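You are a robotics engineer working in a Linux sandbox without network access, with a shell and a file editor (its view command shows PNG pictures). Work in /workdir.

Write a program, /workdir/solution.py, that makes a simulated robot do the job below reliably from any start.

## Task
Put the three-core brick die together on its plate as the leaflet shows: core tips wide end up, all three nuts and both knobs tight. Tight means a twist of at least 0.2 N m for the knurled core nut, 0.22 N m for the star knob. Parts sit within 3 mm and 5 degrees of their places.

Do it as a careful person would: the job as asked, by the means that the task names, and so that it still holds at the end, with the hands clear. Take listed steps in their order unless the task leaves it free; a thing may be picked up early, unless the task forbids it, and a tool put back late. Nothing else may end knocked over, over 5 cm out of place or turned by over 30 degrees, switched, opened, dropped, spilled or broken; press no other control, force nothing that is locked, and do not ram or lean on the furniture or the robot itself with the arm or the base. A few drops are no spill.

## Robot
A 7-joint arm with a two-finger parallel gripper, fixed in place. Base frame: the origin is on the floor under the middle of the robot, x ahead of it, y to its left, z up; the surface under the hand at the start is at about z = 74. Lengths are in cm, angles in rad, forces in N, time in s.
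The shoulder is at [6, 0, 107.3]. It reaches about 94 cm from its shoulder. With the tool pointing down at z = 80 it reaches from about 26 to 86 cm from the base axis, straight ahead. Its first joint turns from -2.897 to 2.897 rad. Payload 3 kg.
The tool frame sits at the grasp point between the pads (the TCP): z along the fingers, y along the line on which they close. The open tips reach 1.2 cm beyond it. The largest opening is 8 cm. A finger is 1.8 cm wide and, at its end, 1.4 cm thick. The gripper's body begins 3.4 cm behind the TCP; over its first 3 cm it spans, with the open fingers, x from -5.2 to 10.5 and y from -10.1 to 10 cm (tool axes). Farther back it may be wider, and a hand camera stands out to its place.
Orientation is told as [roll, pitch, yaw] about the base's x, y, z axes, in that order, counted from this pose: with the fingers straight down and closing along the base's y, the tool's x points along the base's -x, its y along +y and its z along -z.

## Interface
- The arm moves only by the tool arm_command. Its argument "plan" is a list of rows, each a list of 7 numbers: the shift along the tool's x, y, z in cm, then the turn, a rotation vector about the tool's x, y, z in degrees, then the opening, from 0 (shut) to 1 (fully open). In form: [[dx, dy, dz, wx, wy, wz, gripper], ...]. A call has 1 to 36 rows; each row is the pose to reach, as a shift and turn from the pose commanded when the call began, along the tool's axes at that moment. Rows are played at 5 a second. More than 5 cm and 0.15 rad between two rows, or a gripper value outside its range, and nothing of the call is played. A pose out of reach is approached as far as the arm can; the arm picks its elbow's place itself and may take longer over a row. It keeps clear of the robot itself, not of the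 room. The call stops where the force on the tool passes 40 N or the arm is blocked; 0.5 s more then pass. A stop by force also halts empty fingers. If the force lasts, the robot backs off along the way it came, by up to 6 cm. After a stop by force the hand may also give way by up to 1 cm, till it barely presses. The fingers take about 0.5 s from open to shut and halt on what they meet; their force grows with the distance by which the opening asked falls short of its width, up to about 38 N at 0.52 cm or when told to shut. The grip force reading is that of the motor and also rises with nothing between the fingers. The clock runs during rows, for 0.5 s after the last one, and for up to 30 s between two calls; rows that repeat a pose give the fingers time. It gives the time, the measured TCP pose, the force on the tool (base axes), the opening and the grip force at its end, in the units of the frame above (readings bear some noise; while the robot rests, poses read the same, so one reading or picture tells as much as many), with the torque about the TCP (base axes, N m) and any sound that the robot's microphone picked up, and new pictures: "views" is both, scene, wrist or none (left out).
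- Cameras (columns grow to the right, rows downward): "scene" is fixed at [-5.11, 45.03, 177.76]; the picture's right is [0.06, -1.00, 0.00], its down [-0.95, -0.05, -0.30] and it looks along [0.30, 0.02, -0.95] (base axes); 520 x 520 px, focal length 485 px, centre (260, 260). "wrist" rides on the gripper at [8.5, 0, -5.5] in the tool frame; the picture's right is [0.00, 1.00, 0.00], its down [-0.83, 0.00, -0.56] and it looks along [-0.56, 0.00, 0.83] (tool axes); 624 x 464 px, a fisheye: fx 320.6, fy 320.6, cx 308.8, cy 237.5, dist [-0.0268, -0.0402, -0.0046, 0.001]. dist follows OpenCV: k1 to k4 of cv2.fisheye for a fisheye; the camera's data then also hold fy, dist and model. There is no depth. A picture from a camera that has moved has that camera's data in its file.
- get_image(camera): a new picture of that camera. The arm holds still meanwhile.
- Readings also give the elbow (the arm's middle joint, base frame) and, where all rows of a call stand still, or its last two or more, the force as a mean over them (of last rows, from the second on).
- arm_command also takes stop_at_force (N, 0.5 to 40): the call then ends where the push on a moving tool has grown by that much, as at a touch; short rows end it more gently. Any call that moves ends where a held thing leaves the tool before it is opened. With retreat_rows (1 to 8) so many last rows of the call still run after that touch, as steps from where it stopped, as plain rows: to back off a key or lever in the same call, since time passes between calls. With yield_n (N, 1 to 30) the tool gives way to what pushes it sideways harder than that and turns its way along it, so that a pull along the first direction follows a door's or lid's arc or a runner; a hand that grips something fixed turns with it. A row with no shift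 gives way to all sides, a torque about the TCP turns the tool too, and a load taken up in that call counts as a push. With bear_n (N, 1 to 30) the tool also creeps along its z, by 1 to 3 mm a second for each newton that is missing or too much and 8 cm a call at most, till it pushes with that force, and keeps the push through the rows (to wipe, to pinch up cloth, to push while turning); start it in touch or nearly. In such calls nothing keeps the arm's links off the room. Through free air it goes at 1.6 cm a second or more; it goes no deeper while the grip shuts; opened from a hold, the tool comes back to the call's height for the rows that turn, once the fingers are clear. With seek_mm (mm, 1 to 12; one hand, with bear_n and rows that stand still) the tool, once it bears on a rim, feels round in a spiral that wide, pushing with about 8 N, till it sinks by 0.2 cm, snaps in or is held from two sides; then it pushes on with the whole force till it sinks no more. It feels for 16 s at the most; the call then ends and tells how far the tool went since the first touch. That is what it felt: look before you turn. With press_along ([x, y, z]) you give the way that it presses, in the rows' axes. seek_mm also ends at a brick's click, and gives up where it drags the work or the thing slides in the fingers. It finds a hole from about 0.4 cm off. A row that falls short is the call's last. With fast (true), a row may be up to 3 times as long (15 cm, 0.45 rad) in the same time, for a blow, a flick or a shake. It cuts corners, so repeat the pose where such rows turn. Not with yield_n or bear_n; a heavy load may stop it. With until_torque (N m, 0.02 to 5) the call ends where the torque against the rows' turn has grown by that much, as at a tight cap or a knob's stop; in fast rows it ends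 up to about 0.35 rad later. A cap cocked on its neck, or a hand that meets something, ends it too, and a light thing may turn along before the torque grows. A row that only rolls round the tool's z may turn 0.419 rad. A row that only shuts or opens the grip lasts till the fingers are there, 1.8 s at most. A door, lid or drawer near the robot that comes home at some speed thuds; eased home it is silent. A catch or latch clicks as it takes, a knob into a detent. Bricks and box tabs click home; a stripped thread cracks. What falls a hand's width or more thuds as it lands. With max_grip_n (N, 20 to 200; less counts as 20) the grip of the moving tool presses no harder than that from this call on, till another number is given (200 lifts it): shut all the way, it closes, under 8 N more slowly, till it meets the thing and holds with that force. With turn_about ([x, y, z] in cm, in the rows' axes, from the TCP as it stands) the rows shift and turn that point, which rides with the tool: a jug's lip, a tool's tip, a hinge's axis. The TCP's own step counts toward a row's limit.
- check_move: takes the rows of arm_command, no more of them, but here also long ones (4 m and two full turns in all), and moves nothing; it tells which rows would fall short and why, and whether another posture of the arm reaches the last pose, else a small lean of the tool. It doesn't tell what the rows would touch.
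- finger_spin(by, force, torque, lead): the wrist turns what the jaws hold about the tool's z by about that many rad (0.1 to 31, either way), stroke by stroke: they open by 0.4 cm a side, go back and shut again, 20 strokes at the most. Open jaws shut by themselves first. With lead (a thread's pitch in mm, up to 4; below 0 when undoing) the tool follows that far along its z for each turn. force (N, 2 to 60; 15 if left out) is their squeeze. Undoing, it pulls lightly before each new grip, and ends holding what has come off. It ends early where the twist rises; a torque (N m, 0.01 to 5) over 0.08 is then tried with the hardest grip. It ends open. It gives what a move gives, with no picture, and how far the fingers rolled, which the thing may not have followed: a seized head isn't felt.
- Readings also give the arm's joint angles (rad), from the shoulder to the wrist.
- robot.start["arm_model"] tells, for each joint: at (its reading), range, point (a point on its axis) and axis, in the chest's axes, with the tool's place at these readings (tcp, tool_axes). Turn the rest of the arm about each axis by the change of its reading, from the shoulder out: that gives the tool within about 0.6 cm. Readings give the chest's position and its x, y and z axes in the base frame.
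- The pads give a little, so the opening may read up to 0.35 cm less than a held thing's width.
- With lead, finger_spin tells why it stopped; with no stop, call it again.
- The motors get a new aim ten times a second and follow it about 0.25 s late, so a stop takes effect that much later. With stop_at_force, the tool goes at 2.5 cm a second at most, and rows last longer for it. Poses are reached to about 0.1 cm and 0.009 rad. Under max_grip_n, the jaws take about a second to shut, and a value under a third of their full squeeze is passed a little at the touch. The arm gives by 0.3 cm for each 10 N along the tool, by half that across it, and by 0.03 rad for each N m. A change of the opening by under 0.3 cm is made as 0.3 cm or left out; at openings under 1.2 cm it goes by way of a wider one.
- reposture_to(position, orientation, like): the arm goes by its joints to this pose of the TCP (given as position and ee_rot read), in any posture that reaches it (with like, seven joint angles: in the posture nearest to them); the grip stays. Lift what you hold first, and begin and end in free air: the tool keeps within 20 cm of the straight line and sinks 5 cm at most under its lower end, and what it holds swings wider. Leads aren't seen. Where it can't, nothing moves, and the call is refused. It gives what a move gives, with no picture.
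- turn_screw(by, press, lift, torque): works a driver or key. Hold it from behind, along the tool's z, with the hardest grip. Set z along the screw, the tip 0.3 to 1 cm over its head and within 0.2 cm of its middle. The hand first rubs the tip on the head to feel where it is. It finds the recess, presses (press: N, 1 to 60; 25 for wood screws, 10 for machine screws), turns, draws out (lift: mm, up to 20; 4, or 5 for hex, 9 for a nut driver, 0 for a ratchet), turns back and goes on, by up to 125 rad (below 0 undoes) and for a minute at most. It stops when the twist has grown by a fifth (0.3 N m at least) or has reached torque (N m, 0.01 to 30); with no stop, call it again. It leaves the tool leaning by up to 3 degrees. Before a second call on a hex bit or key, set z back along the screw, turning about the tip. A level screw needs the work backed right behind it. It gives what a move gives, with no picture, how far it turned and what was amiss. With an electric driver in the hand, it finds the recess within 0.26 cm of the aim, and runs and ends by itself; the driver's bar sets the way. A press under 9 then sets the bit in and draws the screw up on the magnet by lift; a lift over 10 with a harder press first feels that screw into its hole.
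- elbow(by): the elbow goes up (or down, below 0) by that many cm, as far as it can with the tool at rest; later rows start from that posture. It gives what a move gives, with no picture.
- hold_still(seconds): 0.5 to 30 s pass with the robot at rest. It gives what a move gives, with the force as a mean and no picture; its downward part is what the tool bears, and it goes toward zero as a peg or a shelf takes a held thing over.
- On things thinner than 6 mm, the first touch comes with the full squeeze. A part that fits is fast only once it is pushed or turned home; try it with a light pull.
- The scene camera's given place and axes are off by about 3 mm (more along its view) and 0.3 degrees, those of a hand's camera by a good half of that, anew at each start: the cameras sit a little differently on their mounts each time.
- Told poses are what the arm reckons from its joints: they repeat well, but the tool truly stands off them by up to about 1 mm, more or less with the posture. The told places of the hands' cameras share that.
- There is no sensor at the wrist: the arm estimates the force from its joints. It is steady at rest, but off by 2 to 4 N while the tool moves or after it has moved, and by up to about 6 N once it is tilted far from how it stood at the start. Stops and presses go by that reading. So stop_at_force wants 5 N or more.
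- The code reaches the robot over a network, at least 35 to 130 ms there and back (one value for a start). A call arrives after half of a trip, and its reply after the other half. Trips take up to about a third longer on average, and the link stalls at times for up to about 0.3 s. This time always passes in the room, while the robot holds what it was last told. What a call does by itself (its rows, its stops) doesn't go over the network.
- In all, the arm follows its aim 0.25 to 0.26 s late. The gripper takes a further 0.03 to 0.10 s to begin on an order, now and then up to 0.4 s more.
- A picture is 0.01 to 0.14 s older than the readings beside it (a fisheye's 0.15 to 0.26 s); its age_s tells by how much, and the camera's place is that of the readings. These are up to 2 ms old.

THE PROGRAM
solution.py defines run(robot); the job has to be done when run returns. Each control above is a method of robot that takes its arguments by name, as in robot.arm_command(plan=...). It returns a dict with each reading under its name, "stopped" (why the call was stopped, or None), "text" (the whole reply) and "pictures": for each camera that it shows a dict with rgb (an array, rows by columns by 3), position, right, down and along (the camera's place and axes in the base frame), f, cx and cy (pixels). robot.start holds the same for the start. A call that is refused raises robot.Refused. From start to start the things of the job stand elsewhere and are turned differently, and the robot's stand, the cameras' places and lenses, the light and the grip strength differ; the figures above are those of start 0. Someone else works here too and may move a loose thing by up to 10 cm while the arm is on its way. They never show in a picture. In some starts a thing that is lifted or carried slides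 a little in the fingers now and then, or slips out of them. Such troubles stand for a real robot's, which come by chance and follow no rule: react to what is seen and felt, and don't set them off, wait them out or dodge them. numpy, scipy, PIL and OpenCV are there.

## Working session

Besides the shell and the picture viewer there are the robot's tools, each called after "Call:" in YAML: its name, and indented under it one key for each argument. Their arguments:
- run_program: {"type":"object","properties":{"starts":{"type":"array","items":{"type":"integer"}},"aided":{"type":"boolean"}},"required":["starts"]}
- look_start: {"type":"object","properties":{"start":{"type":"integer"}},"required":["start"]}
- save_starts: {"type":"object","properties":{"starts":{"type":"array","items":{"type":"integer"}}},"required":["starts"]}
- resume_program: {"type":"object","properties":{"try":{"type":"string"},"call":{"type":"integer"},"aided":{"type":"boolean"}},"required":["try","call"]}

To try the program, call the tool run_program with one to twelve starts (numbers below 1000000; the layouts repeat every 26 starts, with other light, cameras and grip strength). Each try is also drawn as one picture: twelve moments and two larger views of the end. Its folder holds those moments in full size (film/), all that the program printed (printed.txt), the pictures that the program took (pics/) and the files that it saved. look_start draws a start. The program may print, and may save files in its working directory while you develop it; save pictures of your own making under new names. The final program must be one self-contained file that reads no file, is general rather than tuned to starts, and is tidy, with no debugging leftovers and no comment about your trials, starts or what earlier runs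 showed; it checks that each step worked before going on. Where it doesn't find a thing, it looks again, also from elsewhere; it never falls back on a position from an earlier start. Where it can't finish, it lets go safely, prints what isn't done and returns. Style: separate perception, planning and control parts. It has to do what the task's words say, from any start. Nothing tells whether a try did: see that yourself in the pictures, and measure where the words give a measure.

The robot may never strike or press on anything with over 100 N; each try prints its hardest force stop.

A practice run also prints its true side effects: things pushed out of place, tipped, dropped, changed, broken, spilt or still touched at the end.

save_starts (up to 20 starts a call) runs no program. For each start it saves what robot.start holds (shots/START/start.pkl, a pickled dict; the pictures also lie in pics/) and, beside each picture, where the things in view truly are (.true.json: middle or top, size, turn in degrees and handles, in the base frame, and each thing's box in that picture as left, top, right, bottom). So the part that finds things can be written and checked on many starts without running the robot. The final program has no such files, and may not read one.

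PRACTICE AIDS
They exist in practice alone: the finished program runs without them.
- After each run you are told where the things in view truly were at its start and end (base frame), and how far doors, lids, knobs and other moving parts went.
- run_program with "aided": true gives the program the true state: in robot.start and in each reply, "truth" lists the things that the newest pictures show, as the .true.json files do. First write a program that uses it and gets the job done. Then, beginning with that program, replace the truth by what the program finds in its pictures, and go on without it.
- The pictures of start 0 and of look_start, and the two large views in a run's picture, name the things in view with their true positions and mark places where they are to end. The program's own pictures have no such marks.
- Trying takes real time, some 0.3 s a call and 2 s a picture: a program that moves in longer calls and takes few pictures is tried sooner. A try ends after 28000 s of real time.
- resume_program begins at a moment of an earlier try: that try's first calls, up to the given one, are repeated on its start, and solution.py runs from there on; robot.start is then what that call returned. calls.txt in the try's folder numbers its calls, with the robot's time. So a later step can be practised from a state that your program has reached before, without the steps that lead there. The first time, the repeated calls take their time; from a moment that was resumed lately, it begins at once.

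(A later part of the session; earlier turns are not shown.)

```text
  take 429.9 [ 30.52 -23.52   0.52] 0 0 [([30.5, -23.5, 0.5], 1, 0), ([-2.4, -13.7, 0.5], 179, 0)]
DROP 16 46 444.7 [([22.9, -19.4, 0.5], 46, 0), ([-2.4, -13.7, 0.5], 179, 0)]
Trying again at the clamp bar: dropped for the test.
   slipped at 444.7 [36.32 21.01 78.45] plate frame [ 20.82 -18.19   4.47]
  push 465.5 [ -2.42 -11.4    1.68] [ -2.49 -17.9    1.68] 6.0 thing [ -2.45 -13.7    0.52] [([22.9, -19.4, 0.5], 46, 0), ([-2.4, -13.7, 0.5], 179, 0)]
  push 481.8 [ -2.51 -15.68   1.68] [ -2.56 -19.18   1.68] 6.0 thing [ -2.54 -17.98   0.52] [([22.9, -19.4, 0.5], 46, 0), ([-2.5, -17.9, 0.5], 179, 0)]
  take 499.7 [ -2.65 -20.87   0.54] 0 0 [([22.9, -19.4, 0.5], 46, 0), ([-2.6, -20.8, 0.5], 179, 0)]
mounted 522.2 [([22.9, -19.4, 0.5], 46, 0), ([-0.1, -6.9, 5.7], 0, 0)]
  take 527.4 [ 22.85 -19.42   0.53] 0 1 [([22.9, -19.4, 0.5], 46, 0), ([-0.1, -6.9, 5.7], 0, 0)]
  take 571.7 [ 27.03 -23.15   0.52] 0 0 [([27.0, -23.2, 0.5], 3, 0), ([-0.1, -6.9, 5.7], 0, 0)]
DROP 22 53 588.5 [([17.4, -12.3, 2.7], 66, 0), ([-0.1, -6.9, 5.7], 0, 0)]
Trying again at the clamp bar: dropped for the test.
   slipped at 588.5 [38.12 30.03 82.74] plate frame [ 15.72 -10.54   8.76]
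  take 605.7 [ 17.36 -12.34   2.86] 0 0 [([17.4, -12.3, 2.7], 66, 0), ([-0.1, -6.9, 5.7], 0, 0)]
mounted 630.0 [([0.0, 7.0, 5.7], 0, 0), ([-0.1, -6.9, 5.7], 0, 0)]
The die is assembled.

start 18: the program ran to its end; ended at 567 s after 215 calls; force stops 0; side effects: none; picture: runs/044_start18/film.png
truly, at the start (base frame, cm): core bridge middle [45.5, 16.6, 77.1], turned -95.0 degrees; core sleeve middle [81.7, -18.4, 74.9], turned -5.0 degrees; core tip middle [46.8, -14.8, 75.1], turned -65.0 degrees; core sleeve middle [62.8, -33.2, 74.9], turned -116.0 degrees; core tip middle [60.7, -7.5, 75.1], turned -88.0 degrees; core sleeve middle [57.6, -30.8, 74.9], turned 4.0 degrees; core tip middle [55.1, -8.4, 75.1], turned -116.0 degrees; short liner middle [52.2, 40.7, 75.5], turned -92.0 degrees; short liner middle [56.1, 45.8, 75.5], turned -89.0 degrees; short liner middle [59.9, 40.8, 75.5], turned -87.0 degrees; short liner middle [72.4, 41.8, 75.5], turned -13.0 degrees; long liner middle [37.4, 44.6, 75.5], turned -94.0 degrees; clamp bar middle [34.2, 14.8, 74.5], turned -91.0 degrees; long liner middle [44.6, 42.0, 75.5], turned -107.0 degrees; clamp bar middle [41.0, 15.0, 74.5], turned -90.0 degrees; knurled core nut middle [45.5, -8.6, 74.6], turned -28.0 degrees
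truly, at the end (base frame, cm): core bridge middle [58.7, 15.1, 78.0], turned -90.0 degrees; core sleeve middle [81.7, -18.4, 74.9], turned -5.0 degrees; core tip middle [46.8, -14.8, 75.1], turned -65.0 degrees; core sleeve middle [62.8, -33.2, 74.9], turned -116.0 degrees; core tip middle [60.7, -7.5, 75.1], turned -88.0 degrees; core sleeve middle [57.6, -30.8, 74.9], turned 4.0 degrees; core tip middle [55.1, -8.4, 75.1], turned -116.0 degrees; short liner middle [51.8, 8.4, 77.7], turned -90.0 degrees; short liner middle [65.6, 8.4, 77.7], turned -90.0 degrees; short liner middle [51.8, 21.6, 77.7], turned 90.0 degrees; long liner middle [58.7, 1.4, 77.7], turned 180.0 degrees; clamp bar middle [51.8, 15.1, 79.7], turned -90.0 degrees; long liner middle [58.7, 28.6, 77.7], turned -180.0 degrees; clamp bar middle [65.6, 15.1, 79.7], turned -90.0 degrees; knurled core nut middle [45.5, -8.6, 74.6], turned -28.0 degrees; knurled core nut middle [59.9, -20.0, 74.6], turned -70.0 degrees
  take 314.3 [  0.31 -24.48   0.52] 0 0 [([0.3, -24.5, 0.5], 179, 0), ([0.1, -17.7, 0.5], 0, 0)]
DROP 9 27 326.9 [([0.2, -20.7, 0.5], 179, 0), ([0.1, -17.7, 0.5], 0, 0)]
Trying again at the clamp bar: dropped for the test.
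   slipped at 326.9 [40.07 14.9  78.85] plate frame [  0.2  -18.64   4.86]
  push 347.2 [ 16.53 -17.67   1.67] [ -1.97 -17.7    1.67] 0.0 thing [  0.08 -17.7    0.52] [([0.2, -20.7, 0.5], 179, 0), ([0.1, -17.7, 0.5], 0, 0)]
  take 375.6 [-17.78 -17.54   0.53] 0 0 [([0.2, -20.7, 0.5], 179, 0), ([-17.8, -17.6, 0.5], 0, 0)]
DROP 18 31 390.9 [([0.2, -20.7, 0.5], 179, 0), ([-6.3, -10.7, 0.5], 0, 0)]
Trying again at the clamp bar: dropped for the test.
   slipped at 390.9 [49.2  19.5  83.63] plate frame [-4.42 -9.52  9.63]
  take 414.5 [  0.25 -20.77   0.53] 0 0 [([0.2, -20.7, 0.5], 179, 0), ([-6.3, -10.7, 0.5], 0, 0)]
mounted 438.2 [([-0.0, -6.9, 5.7], 0, 0), ([-6.3, -10.7, 0.5], 0, 0)]
  push 450.2 [ 10.04 -10.61   1.67] [ -4.46 -10.62   1.66] 0.0 thing [ -6.41 -10.62   0.51] [([-0.0, -6.9, 5.7], 0, 0), ([-6.3, -10.7, 0.5], 0, 0)]
  take 474.3 [-20.31 -10.7    0.52] 0 0 [([-0.0, -6.9, 5.7], 0, 0), ([-20.3, -10.7, 0.5], 0, 0)]
DROP 9 37 487.5 [([-0.0, -6.9, 5.7], 0, 0), ([-18.1, -8.9, 2.5], 0, 8)]
Trying again at the clamp bar: dropped for the test.
   slipped at 487.5 [51.07 31.94 82.79] plate frame [-16.87  -7.69   8.79]
  take 508.7 [-18.13  -8.88   3.01] 0 1 [([-0.0, -6.9, 5.7], 0, 0), ([-18.1, -8.9, 2.5], 0, 8)]
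  take 539.1 [-20.44 -12.96   0.52] 0 0 [([-0.0, -6.9, 5.7], 0, 0), ([-20.4, -13.0, 0.5], 5, 0)]
mounted 565.2 [([-0.0, -6.9, 5.7], 0, 0), ([-0.1, 6.9, 5.7], 0, 0)]
The die is assembled.

start 20: the program ran to its end; ended at 557 s after 203 calls; force stops 0; side effects: none; picture: runs/044_start20/film.png
truly, at the start (base frame, cm): core bridge middle [55.0, 49.0, 77.1], turned -44.0 degrees; core sleeve middle [79.1, 38.8, 74.9], turned -170.0 degrees; core tip middle [47.5, 18.0, 75.1], turned -162.0 degrees; core sleeve middle [42.8, 21.9, 74.9], turned -32.0 degrees; core tip middle [53.6, 15.4, 75.1], turned -115.0 degrees; core sleeve middle [31.1, 33.9, 74.9], turned 140.0 degrees; core tip middle [52.3, 23.8, 75.1], turned -67.0 degrees; short liner middle [10.5, 59.5, 75.5], turned -39.0 degrees; short liner middle [14.0, 62.9, 75.5], turned -46.0 degrees; short liner middle [17.2, 70.2, 75.5], turned -43.0 degrees; short liner middle [21.4, 74.5, 75.5], turned 115.0 degrees; long liner middle [1.9, 54.4, 75.5], turned 131.0 degrees; clamp bar middle [22.1, 29.1, 74.5], turned -45.0 degrees; long liner middle [10.3, 52.9, 75.5], turned -50.0 degrees; clamp bar middle [27.5, 30.2, 74.5], turned -41.0 degrees; knurled core nut middle [71.2, 9.6, 74.6], turned 154.0 degrees
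truly, at the end (base frame, cm): core bridge middle [37.9, 45.1, 78.0], turned -45.0 degrees; core sleeve middle [79.1, 38.8, 74.9], turned -170.0 degrees; core tip middle [47.5, 18.0, 75.1], turned -162.0 degrees; core sleeve middle [42.8, 21.9, 74.9], turned -32.0 degrees; core tip middle [53.6, 15.4, 75.1], turned -115.0 degrees; core sleeve middle [29.3, 32.0, 74.9], turned 145.0 degrees; core tip middle [52.3, 23.8, 75.1], turned -67.0 degrees; short liner middle [47.6, 45.3, 77.7], turned -45.0 degrees; short liner middle [38.2, 54.6, 77.7], turned -45.0 degrees; short liner middle [37.8, 35.5, 77.7], turned -45.0 degrees; short liner middle [28.4, 44.9, 77.7], turned 135.0 degrees; long liner middle [28.4, 54.7, 77.7], turned 45.0 degrees; clamp bar middle [28.4, 35.4, 74.5], turned -44.0 degrees; long liner middle [47.6, 35.5, 77.7], turned -135.0 degrees; clamp bar middle [33.0, 40.2, 79.7], turned -45.0 degrees; knurled core nut middle [71.2, 9.6, 74.6], turned 154.0 degrees
Trying again at the short liner: the short liner is not between the fingers.
  take 330.2 [  0.05 -22.5    0.52] 0 0 [([0.2, -22.5, 0.5], 0, 0), ([3.2, -17.9, 0.5], 4, 0)]
DROP 16 25 344.8 [([0.1, -13.6, 0.5], 1, 180), ([3.2, -17.9, 0.5], 4, 0)]
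Trying again at the clamp bar: dropped for the test.
   slipped at 344.8 [31.48 38.76 83.68] plate frame [-0.06 -9.    9.69]
  push 378.5 [ 19.52 -16.74   1.5 ] [  9.04 -17.42   1.5 ] 0.0 thing [  3.1  -17.8    0.52] [([0.1, -13.6, 0.5], 1, 180), ([3.2, -17.9, 0.5], 4, 0)]
  take 401.4 [ -6.76 -18.56   0.54] 0 0 [([0.1, -13.6, 0.5], 1, 180), ([-6.7, -18.6, 0.5], 4, 0)]
DROP 5 23 414.2 [([0.1, -13.6, 0.5], 1, 180), ([-6.3, -17.9, 0.5], 3, 0)]
Trying again at the clamp bar: dropped for the test.
   slipped at 414.2 [22.1  37.32 78.52] plate frame [ -5.67 -16.66   4.53]
  take 432.1 [ -6.37 -17.88   0.53] 0 1 [([0.1, -13.6, 0.5], 1, 180), ([-6.3, -17.9, 0.5], 3, 0)]
  take 472.4 [  3.4  -21.3    0.52] 0 0 [([0.1, -13.6, 0.5], 1, 180), ([3.5, -21.3, 0.5], 14, 0)]
mounted 495.0 [([0.1, -13.6, 0.5], 1, 180), ([-0.0, -6.9, 5.7], 0, 0)]
Stopped: no clamp bar was found that can be gripped. Not mounted: clamp bar, core sleeve, core sleeve, core sleeve, core tip, core tip, core tip, core nut, core nut, core nut, star knob, star knob.

start 24: the program ran to its end; ended at 950 s after 312 calls; force stops 0; side effects: none; picture: runs/044_start24/film.png
truly, at the start (base frame, cm): core bridge middle [24.8, 40.6, 77.1], turned -46.0 degrees; core sleeve middle [39.2, 16.5, 74.9], turned -106.0 degrees; core tip middle [36.1, 26.1, 75.1], turned -60.0 degrees; core sleeve middle [47.2, 55.3, 74.9], turned 28.0 degrees; core tip middle [54.8, 30.8, 75.1], turned -41.0 degrees; core sleeve middle [69.9, 38.9, 74.9], turned 77.0 degrees; core tip middle [50.6, 25.9, 75.1], turned -56.0 degrees; short liner middle [11.6, 69.1, 75.5], turned -69.0 degrees; short liner middle [28.6, 78.1, 75.5], turned 58.0 degrees; short liner middle [18.6, 81.6, 75.5], turned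 -109.0 degrees; short liner middle [37.8, 63.3, 75.5], turned 147.0 degrees; long liner middle [1.2, 61.1, 75.5], turned -31.0 degrees; clamp bar middle [26.1, 19.9, 74.5], turned -44.0 degrees; long liner middle [-3.4, 58.1, 75.5], turned -47.0 degrees; clamp bar middle [16.1, 39.8, 74.5], turned -46.0 degrees; knurled core nut middle [44.1, 21.9, 74.6], turned 117.0 degrees
truly, at the end (base frame, cm): core bridge middle [34.4, 48.6, 78.0], turned -45.0 degrees; core sleeve middle [39.2, 16.5, 74.9], turned -106.0 degrees; core tip middle [36.1, 26.1, 75.1], turned -60.0 degrees; core sleeve middle [47.2, 55.3, 74.9], turned 28.0 degrees; core tip middle [54.8, 30.8, 75.1], turned -41.0 degrees; core sleeve middle [69.9, 38.9, 74.9], turned 77.0 degrees; core tip middle [50.6, 25.9, 75.1], turned -56.0 degrees; short liner middle [24.9, 48.4, 77.7], turned -45.0 degrees; short liner middle [34.7, 58.2, 77.7], turned 135.0 degrees; short liner middle [44.1, 48.8, 77.7], turned -45.0 degrees; short liner middle [34.3, 39.1, 77.7], turned 135.0 degrees; long liner middle [24.9, 58.2, 77.7], turned -135.0 degrees; clamp bar middle [29.6, 43.7, 79.7], turned 135.0 degrees; long liner middle [44.1, 39.0, 77.7], turned -135.0 degrees; clamp bar middle [26.7, 53.3, 78.6], turned -44.0 degrees; knurled core nut middle [44.1, 21.9, 74.6], turned 117.0 degrees
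Trying again at the short liner: the fingers did not get down to the short liner.
Trying again at the short liner: the short liner is not between the fingers.
  take 429.5 [ -6.78 -19.16   0.53] 0 0 [([14.4, -26.2, 0.5], 1, 0), ([-6.8, -19.2, 0.5], 179, 0)]
DROP 19 23 445.1 [([14.4, -26.2, 0.5], 1, 0), ([-0.3, -11.6, 0.5], 2, 180)]
Trying again at the clamp bar: dropped for the test.
   slipped at 445.1 [29.52 43.75 83.78] plate frame [-0.08 -6.91  9.8 ]
  push 488.2 [ -1.56 -26.38   1.52] [  1.93 -26.33   1.52] 0.0 thing [ 14.33 -26.15   0.52] [([14.4, -26.2, 0.5], 1, 0), ([-0.3, -11.6, 0.5], 2, 180)]
  take 519.4 [ 17.27 -26.12   0.53] 0 0 [([17.3, -26.1, 0.5], 1, 0), ([-0.3, -11.6, 0.5], 2, 180)]
DROP 34 38 537.7 [([-0.1, -7.0, 7.0], 178, 0), ([-0.3, -11.6, 0.5], 2, 180)]
Trying again at the clamp bar: dropped for the test.
   slipped at 537.7 [29.65 43.63 83.73] plate frame [ 0.1  -6.9   9.75]
  take 568.2 [-0.01 -6.84  6.88] 0 0 [([-0.1, -7.0, 7.0], 178, 0), ([-0.3, -11.6, 0.5], 2, 180)]
mounted 590.4 [([0.0, -6.9, 5.7], 0, 0), ([-0.3, -11.6, 0.5], 2, 180)]
  push 597.2 [ 16.22 -11.08   1.67] [ -2.27 -11.65   1.68] 0.0 thing [ -0.22 -11.59   0.53] [([0.0, -6.9, 5.7], 0, 0), ([-0.3, -11.6, 0.5], 2, 180)]
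  take 625.4 [-18.17 -12.08   0.55] 0 0 [([0.0, -6.9, 5.7], 0, 0), ([-18.2, -12.0, 0.5], 2, 180)]
DROP 19 37 640.5 [([0.0, -6.9, 5.7], 0, 0), ([-8.8, -2.1, 4.6], 1, 164)]
Trying again at the clamp bar: dropped for the test.
   slipped at 640.5 [29.3  53.26 83.64] plate frame [-6.96 -0.34  9.66]
Stopped: test time. Not mounted: clamp bar, core sleeve, core sleeve, core sleeve, core tip, core tip, core tip, core nut, core nut, core nut, star knob, star knob.
```

```bash
cd /workdir; cat build.sh; wc -l src/*; cat src/35_search.py
```

```text
#!/bin/bash
# build.sh dev [extra files] | final
cd /workdir
if [ "$1" = final ]; then cat src/[0-9]*.py | grep -v '#dev$' > solution.py
else shift; cat src/[0-9]*.py dev/devtail.py "$@" > solution.py; fi
python -c "import solution"
   100 src/10_head.py
   223 src/20_shapes.py
    81 src/25_kit.py
   213 src/30_vision.py
   337 src/35_search.py
   141 src/40_bench.py
   433 src/45_plan.py
   165 src/50_arm.py
   427 src/60_job.py
  2120 total
# =============================================================================
# Perception: finding things
# =============================================================================

UNKNOWN = np.float32(0.3)
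LEAST_SCORE, DOUBTFUL_SCORE, SURE_SCORE = 0.36, 0.48, 0.55


class Thing:
    """A part, the plate or the leaflet at a pose, with the score of the evidence for it.

    A lodged part is on the die, where its colour does not tell it from what is behind.
    """

    def __init__(self, kind, place, score=0.0):
        if kind.reversible and place[2, 2] < -0.5:
            place = place @ pose(2 * kind.middle, turn(ON_HEAD))
        self.kind, self.pose, self.score, self.lodged = kind, place, score, False

    @property
    def place(self):
        return apply(self.pose, self.kind.middle)

    @property
    def model(self):
        return self.kind.shape, self.pose

    @property
    def rest(self):
        return self.kind.rests[self.kind.angles_to_rests(self.pose[2, :3]).argmin()]

    @property
    def footing(self):
        """The level frame on the table under the thing's middle, from which its rest is counted."""
        rest = self.rest
        axis = 2 if rest.lying else 0
        yaw = azimuth(self.pose[:3, axis]) - azimuth(rest.pose[:3, axis])
        return flat_pose(*self.place[:2], TABLE_Z, yaw)


def ramp(values, zero, one):
    return ((values - zero) / (one - zero)).clip(0, 1).astype(np.float32)


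def colour_maps(view):
    """How well each pixel fits each colour of the kit, judged against the wooden table."""
    logs = np.log(view.image + 4)
    warm, red = logs[..., 0] - logs[..., 2], logs[..., 0] - logs[..., 1]
    wood = (warm > 0.2) & (warm < 1.0) & (red > 0.06) & (red < 0.45) & (logs[..., 0] > 3.5)
    if wood.any():
        warm, red = warm - np.median(warm[wood]), red - np.median(red[wood])
    light = logs.mean(axis=2)
    around = cv2.medianBlur(view.image.mean(axis=2).astype(np.uint8), 31)
    relative = light - np.log(around + 4.0)
    yellow = warm - 2.2 * red
    grey = ramp(warm, -0.15, -0.33) * ramp(warm, -1.0, -0.8) * ramp(red, 0.1, 0.0)
    glare = ramp(view.image.max(axis=2), 200, 230) * ramp(red, -0.05, -0.12)
    return {
        "wood": (np.abs(warm) < 0.17) & (np.abs(red) < 0.08) & wood,
        "grey": np.maximum(grey * ramp(yellow, 0.35, 0.2), glare),
        "black": np.maximum(grey * ramp(relative, 0.5, 0.2), ramp(relative, -0.2, -0.5)),
        "blue": ramp(warm, -0.7, -0.95),
        "red": ramp(red, 0.15, 0.3) * ramp(yellow, 0.0, -0.15),
        "brass": np.maximum.reduce([ramp(yellow, 0.1, 0.25) * ramp(red, 0.2, 0.1),
                                    ramp(warm, 0.35, 0.55) * ramp(yellow, -0.2, 0.0), 0.8 * glare]),
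    }


def table_outline(view):
    """Points round the largest stretch of bare table that the view shows near the camera."""
    wood = cv2.medianBlur(colour_maps(view)["wood"].astype(np.uint8), 7)
    contours, _ = cv2.findContours(cv2.erode(wood, np.ones((7, 7))), cv2.RETR_EXTERNAL, cv2.CHAIN_APPROX_NONE)
    if not contours:
        return []
    points = view.on_level(max(contours, key=cv2.contourArea)[::5, 0], TABLE_Z)
    return [point[:2] for point in points if distance(point, view.eye) < view.eye[2] - TABLE_Z]


def probes(rest):
    """Points on a thing's top, and groups of points just outside it."""
    length, width = rest.size[:2] / 2
    if rest.kind is PLATE:
        xs, ys = np.linspace(-1, 1, 9), np.linspace(-1, 1, 5)

        def frame(x, y):
            return [[(x * t, s * y) for t in xs] for s in (-1, 1)] + \
                   [[(s * x, y * t) for t in ys] for s in (-1, 1)]

        inside = sum(frame(16.0, 8.1) + frame(13.6, 6.8), [])
        return np.array(inside), [np.array(group) for group in frame(18, 10) + frame(11.2, 4.4)]
    if rest.kind is LEAFLET:
        rows = [np.array([(x, y) for x in np.linspace(1 - length, length - 1, 11)])
                for y in (-0.8, 0.5, 1.5)]
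        ends = [np.array([(s * (length + d), 0.5) for d in (0.8, 2)]) for s in (-1, 1)]
        return np.vstack(rows[1:]), rows[:1] + ends
    if rest.kind.round:
        circle = np.array([heading(k * math.pi / 6)[:2] for k in range(12)])
        inner, outer = min(length, width), math.hypot(length, width * rest.lying)
        inside = np.vstack([circle * (inner - 0.3), circle[::2] * (inner / 2 + 0.1)])
        return inside, np.split(circle * (outer + 0.45), 4)
    xs = np.linspace(0.4 - length, length - 0.4, 9)
    inside = np.array([(x, s * max(width - 0.4, 0.2)) for x in xs for s in (-1, 1)])
    sides = [np.array([(x, s * (width + 0.6)) for x in xs]) for s in (-1, 1)]
    ends = [np.array([(s * (length + d), 0) for d in (0.6, 1.0)]) for s in (-1, 1)]
    return inside, sides + ends


def colour_peaks(view, likeness, rest, centre, radius, limit):
    """The places and headings at which a thing's outline best matches the colours."""
    kind = rest.kind
    step = 0.2 if kind.round else 0.35 if kind in PARTS else 0.6
    inside, outside = probes(rest)
    pad = int((math.hypot(*rest.size[:2]) / 2 + 2) / step)
    half = int(radius / step)
    axis = np.arange(-half - pad, half + pad + 1) * step
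    xs, ys = np.meshgrid(centre[0] + axis, centre[1] + axis, indexing="ij")

    def plane(share):
        pixels = view.project(np.stack([xs, ys, np.full_like(xs, TABLE_Z + share * rest.size[2])], axis=-1))
        values = np.where(view.in_frame(pixels), view.sample(pixels, likeness), UNKNOWN)
        return cv2.GaussianBlur(values, (0, 0), 0.5)

    def at(values, point, spin):
        i, j = np.round(spin @ point / step).astype(int) + pad
        return values[i:i + 2 * half + 1, j:j + 2 * half + 1]

    top, bottom = map(plane, (0.6, 0.3) if kind.round and rest.lying else (1, 0))
    body, beside = 0.75 * top + 0.25 * bottom, np.minimum(top, bottom)
    best = np.full((2 * half + 1,) * 2, -1, np.float32)
    yaws = np.zeros_like(best)
    for yaw in [0] if kind.round else np.arange(0, kind.period, 1.6 * step / max(rest.size)):
        spin = turn((0, 0, yaw))[:2, :2]
        groups = [sum(at(beside, p, spin) for p in group) / len(group) for group in outside]
        score = sum(at(body, p, spin) for p in inside) / len(inside)
        score -= 0.7 * sum(groups) / len(groups) + 0.3 * np.maximum.reduce(groups)
        yaws[score > best] = yaw
        best = np.maximum(best, score)
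    window = np.ones((int(1.2 / step) | 1,) * 2, np.uint8)
    peaks = np.argwhere(((best >= cv2.dilate(best, window)) & (best > 0.3))[1:-1, 1:-1]) + 1
    things = []
    for i, j in sorted(map(tuple, peaks), key=lambda peak: -best[peak])[:20 * limit]:
        footing = flat_pose(xs[i + pad, j + pad], ys[i + pad, j + pad], TABLE_Z, yaws[i, j])
        thing = Thing(kind, footing @ rest.pose)
        if len(things) < limit and not any(overlap(thing, other) for other in things):
            things.append(thing)
    return things


def overlap(first, second):
    """Whether the middle of either thing lies within the other, unless it is on top of it."""
    if distance(first.place, second.place) > max(first.kind.size + second.kind.size) \
            or abs(first.place[2] - second.place[2]) > (first.rest.size[2] + second.rest.size[2]) / 2 - 0.4:
        return False
    return any((np.abs(apply(inverse(a.footing), b.place)) < a.rest.size / 2 + 0.3)[:2].all()
               for a, b in ((first, second), (second, first)))


def best_fit(view, thing, moves, freedom, others, reaches):
    """The best of the fits that begin at the thing moved by each twist, in a level frame at its middle."""
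    frame = pose(thing.place, thing.footing[:3, :3])
    fits = [fit_pose([view], thing.kind.shape, frame @ from_twist(move) @ inverse(frame) @ thing.pose,
                     np.array(freedom), others, reaches, frame @ from_twist(move)) for move in moves]
    return max(fits, key=lambda fit: fit.support)


def refine(view, thing, others, slack):
    """Fits a thing that lies on the table, trying the shifts and turns that its colours leave open."""
    kind, rest = thing.kind, thing.rest
    scale = view.focal[0] / np.linalg.norm(thing.place - view.eye)
    reach = float(np.clip(0.8 * slack * scale, 2, 10))
    reaches = (reach, max(2, 0.6 * reach), max(2, 0.35 * reach), 2)
    freedom = [slack, slack, *((0.3, 0.005, 0.005) if kind is PLATE else (0.03, 0, 0)), 0.2 * bool(rest.period)]
    if slack < 0.5:
        return best_fit(view, thing, [np.zeros(6)], freedom, others, reaches)
    yaws = np.arange(0, rest.period - 0.01, 0.35 if kind.round else math.pi) if rest.period else [0]
    sideways = [0] if kind.round and rest.period else [0, -slack, slack]
    fit = best_fit(view, thing, [(0, y, 0, 0, 0, yaw) for y in sideways for yaw in yaws], freedom, others, reaches)
    if 0.3 < fit.support < 0.9:
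        lengthways = [-1, 1] if kind.round or kind is PLATE else [-3.6, -2.4, -1.2, 1.2, 2.4, 3.6]
        moves = [(x * slack, 0, 0, 0, 0, 0) for x in lengthways]
        other = best_fit(view, Thing(kind, fit.pose), moves, freedom, others, reaches)
        fit = other if other.support > fit.support + 0.02 else fit
    return fit


def refine_propped(view, fit, kind, others):
    """Fits anew a part that may lie on or against other things, raised and tilted."""
    freedom, reaches = (0.6, 0.6, 0.6, 0.2, 0.2 if kind.round else 0.08, 0.2), (12, 8, 5, 3, 2, 2)
    thing = Thing(kind, fit.pose)
    sight = apply(inverse(thing.footing), view.eye)
    tilts = [(0, 0), (0.4, 0), (-0.4, 0)] + ([(0, 0.4), (0, -0.4)] if kind.round else [])
    moves = [(*(sight * lift / sight[2]), *tilt, 0) for lift in (0.3, 1.1, 2.2, 3.0) for tilt in tilts]
    if not kind.round:
        moves += [(*(sight * lift / sight[2]), 0, side * 2 * lift / kind.size[0], 0)
                  for lift in (0.6, 1.1, 1.6) for side in (-1, 1)]
    propped = best_fit(view, thing, moves, freedom, others, reaches)
    moves = [(x, 0, 0, 0, 0, 0) for x in ((0,) if kind.round else (0, -1, 1, -2, 2))]
    propped = best_fit(view, Thing(kind, propped.pose), moves, freedom, others, reaches[1:])
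    lowest = apply(propped.pose, kind.corners)[:, 2].min() - TABLE_Z
    return propped if -0.25 < lowest < 3.5 and propped.support > max(0.55, fit.support + 0.12) else fit


def outline_contrast(fit, shape, likeness, clear):
    """By how much better the colours match just inside a fitted outline than just outside it."""
    edges, back = fit.edges[0], inverse(fit.pose)
    view = edges.view
    scale = view.focal[0] / np.linalg.norm(apply(fit.pose, edges.local) - view.eye, axis=1)
    step = (0.25 * scale).clip(1.8)[:, None] * edges.normals
    pixels = np.vstack([edges.pixels + step, edges.pixels - step])
    inside = shape.hides(apply(back, view.eye), apply(back, view.eye + 300 * view.rays(pixels)), 0.0)
    values, weights = view.sample(pixels, likeness), view.sample(pixels, clear.astype(np.float32))
    within, without = (((values * weights)[side].sum() + 2 * UNKNOWN) / (weights[side].sum() + 2)
                       for side in (inside, ~inside))
    return float(within - without)


def detect(view, kinds, centre, radius, others=(), known=(), fallen=()):
    """The things of these kinds within radius of centre, best first; known ones get a bonus.

    Things of the kinds in fallen may lie in any way, all others stand upright on the table.
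    """
    colours, clear = colour_maps(view), view.clear_pixels(others, TABLE_Z)
    guesses = [(thing, 0.3, 0.1) for thing in known if distance(thing.place, centre) < radius]
    for kind in kinds:
        likeness = np.where(clear, colours[kind.colour], UNKNOWN)
        for rest in kind.rests if kind in fallen else [kind.upright]:
            peaks = colour_peaks(view, likeness, rest, centre, radius, 8)
            guesses += [(thing, 0.6, -0.03 * bool(rest.regrips)) for thing in peaks]

    def scored(kind, fit, bonus):
        if fit.count < 15:
            return Thing(kind, fit.pose)
        contrast = outline_contrast(fit, kind.shape, colours[kind.colour], clear)
        seen = share_seen(view, Thing(kind, fit.pose), others)
        return Thing(kind, fit.pose, fit.support * min(1.0, 1.25 * contrast) * min(1.0, 2 * seen) ** 2 + bonus)

    fits = [(thing.kind, refine(view, thing, others, slack), bonus) for thing, slack, bonus in guesses]
    found = [scored(*fit) for fit in fits]
    for thing, (kind, fit, bonus) in zip(list(found), fits):
        rivals = [other for other in found if other.score > 0.72 and other.kind.colour == kind.colour]
        if kind in fallen and thing.score > 0.15 and not any(overlap(thing, rival) for rival in rivals):
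            found.append(scored(kind, refine_propped(view, fit, kind, others), bonus - 0.05))
    kept = []
    for thing in sorted(found, key=lambda thing: -thing.score):
        if thing.score > LEAST_SCORE and not any(overlap(thing, other) for other in kept):
            kept.append(thing)
    return kept


def detect_leaflet(view, plate):
    """The leaflet's foot behind the plate, or None."""
    clear = view.clear_pixels([plate.model], TABLE_Z)
    likeness = np.where(clear, colour_maps(view)["grey"], UNKNOWN)
    peaks = colour_peaks(view, likeness, LEAFLET.upright, apply(plate.pose, (0, 22, 0)), 15, 5)
    facing = [peak for peak in peaks if peak.pose[:3, 1] @ plate.pose[:3, 1] > 0.8]
    return facing[0] if facing else None


def block_surface(low, high, step):
    axes = [np.linspace(a, b, 2 + int((b - a) / step)) for a, b in zip(low, high)]
    points = np.array(np.meshgrid(*axes)).reshape(3, -1).T
    return points[((points == low) | (points == high)).any(axis=1)]


@lru_cache(maxsize=None)
def part_points(kind):
    if kind.round:
        return kind.corners
    return np.vstack([block_surface(hull.min(axis=0), hull.max(axis=0), 0.8) for hull in kind.shape.hulls])


def share_seen(view, thing, others):
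    return view.sees(apply(thing.pose, part_points(thing.kind)), others).mean()


def fit_in_hand(view, kind, in_hand):
    """How a held part sits in the jaws: as believed, unless the picture shows that it has slid."""
    spins = [flat_pose(0, 0, 0, yaw) for yaw in ((0, -0.35, 0.35) if kind is KNOB else (0,))]
    swivel = 0.2 if kind is KNOB else 0.03 if kind is BRIDGE else 0.0 if kind.round else 0.003

    def best(slides, freedom, reaches):
        starts = [view.tool @ from_twist((x, 0, z, 0, pitch, 0)) @ in_hand @ spin
                  for x, z, pitch in slides for spin in spins]
        fits = [fit_pose([view], kind.shape, start, np.array([*freedom, swivel]), (), reaches, view.tool)
                for start in starts]
        return max(fits, key=lambda fit: fit.support)

    fit = best([(0, 0, 0)], (0.02, 0.03, 0.02, 0.005, 0.005), (4, 3, 2, 2))
    note('      in hand', kind.name, 'firm %.2f' % fit.support, tw(inverse(view.tool) @ fit.pose @ inverse(in_hand)))  #dev
    for slides in (product([0], (0, 0.3, 0.6), (0, -0.08, 0.08)),
                   product((-1.2, -0.6, 0, 0.6, 1.2), (0, 0.4, 0.8), (0, -0.2, 0.2))):
        loose = best(slides, (0.15, 0.03, 0.3, 0.01, 0.05), (8, 5, 3, 2, 2))
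        if loose.support > fit.support + 0.1: note('      SLID %.2f>%.2f' % (fit.support, loose.support), tw(inverse(view.tool) @ loose.pose @ inverse(in_hand)))  #dev
        fit = loose if loose.support > fit.support + 0.1 else fit
        if fit.support > (0.6 if kind.round else 0.8):
            break
    return fit


def fit_on_seat(view, kind, home, guide, others):
    """The best fit of a part at the pose home, or else caught higher up on the guides there."""
    freedom = np.array([0.08, 0.08, 0.3, 0.005, 0.005, 0.2 if kind is KNOB else 0.003])
    spins = (0, -0.35, 0.35) if kind is KNOB else (0,)

    def best(starts):
        fits = [fit_pose([view], kind.shape, home @ start @ flat_pose(0, 0, 0, spin), freedom, others)
                for start in starts for spin in spins]
        return max(fits, key=lambda fit: fit.support * (fit.count >= 15))

    fit = best([np.eye(4)])
    if fit.support > 0.7:
        return fit
    slants = (0,) if kind.round else (0, -1, 1)
    caught = best([from_twist((0, 0, z, 0, 2 * slant * z / kind.size[0], 0))
                   for z in np.arange(0.4, guide, 0.4) for slant in slants])
    return caught if caught.support > fit.support + 0.15 else fit


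def fit_on_die(view, kind, below, others):
    """A part that has dropped over the level pose below and has stayed on top of the die, or None."""
    freedom = np.array([0.6, 0.6, 0.5, 0.15, 0.15 if kind.round else 0.08, 0.15 * bool(kind.period)])
    levels = PLATE_HEIGHT + np.array([0, DOWEL_HEIGHT, 3, 4])
    shifts, yaws = np.arange(-2, 2.1, 1), (0,) if kind.round else (0, -0.2, 0.2)

    def fits(starts, reaches):
        found = [fit_pose([view], kind.shape, start, freedom, others, reaches) for start in starts]
        found = [fit for fit in found if share_seen(view, Thing(kind, fit.pose), others) > 0.6]
        return sorted(found, key=lambda fit: -fit.support)

    rough = fits([below @ flat_pose(*start) for start in product(shifts, shifts, levels, yaws)], (10, 5))
    best = fits([fit.pose for fit in rough[:8]], (6, 4, 3, 2, 2))
    note('      on die', [(round(fit.support, 2), fit.count, tw(inverse(below) @ fit.pose)) for fit in best[:3]])  #dev
    if best and best[0].support > 0.62 and best[0].pose[2, 3] > TABLE_Z + 1.5:
        return Thing(kind, best[0].pose, 1.0)
    return None
```

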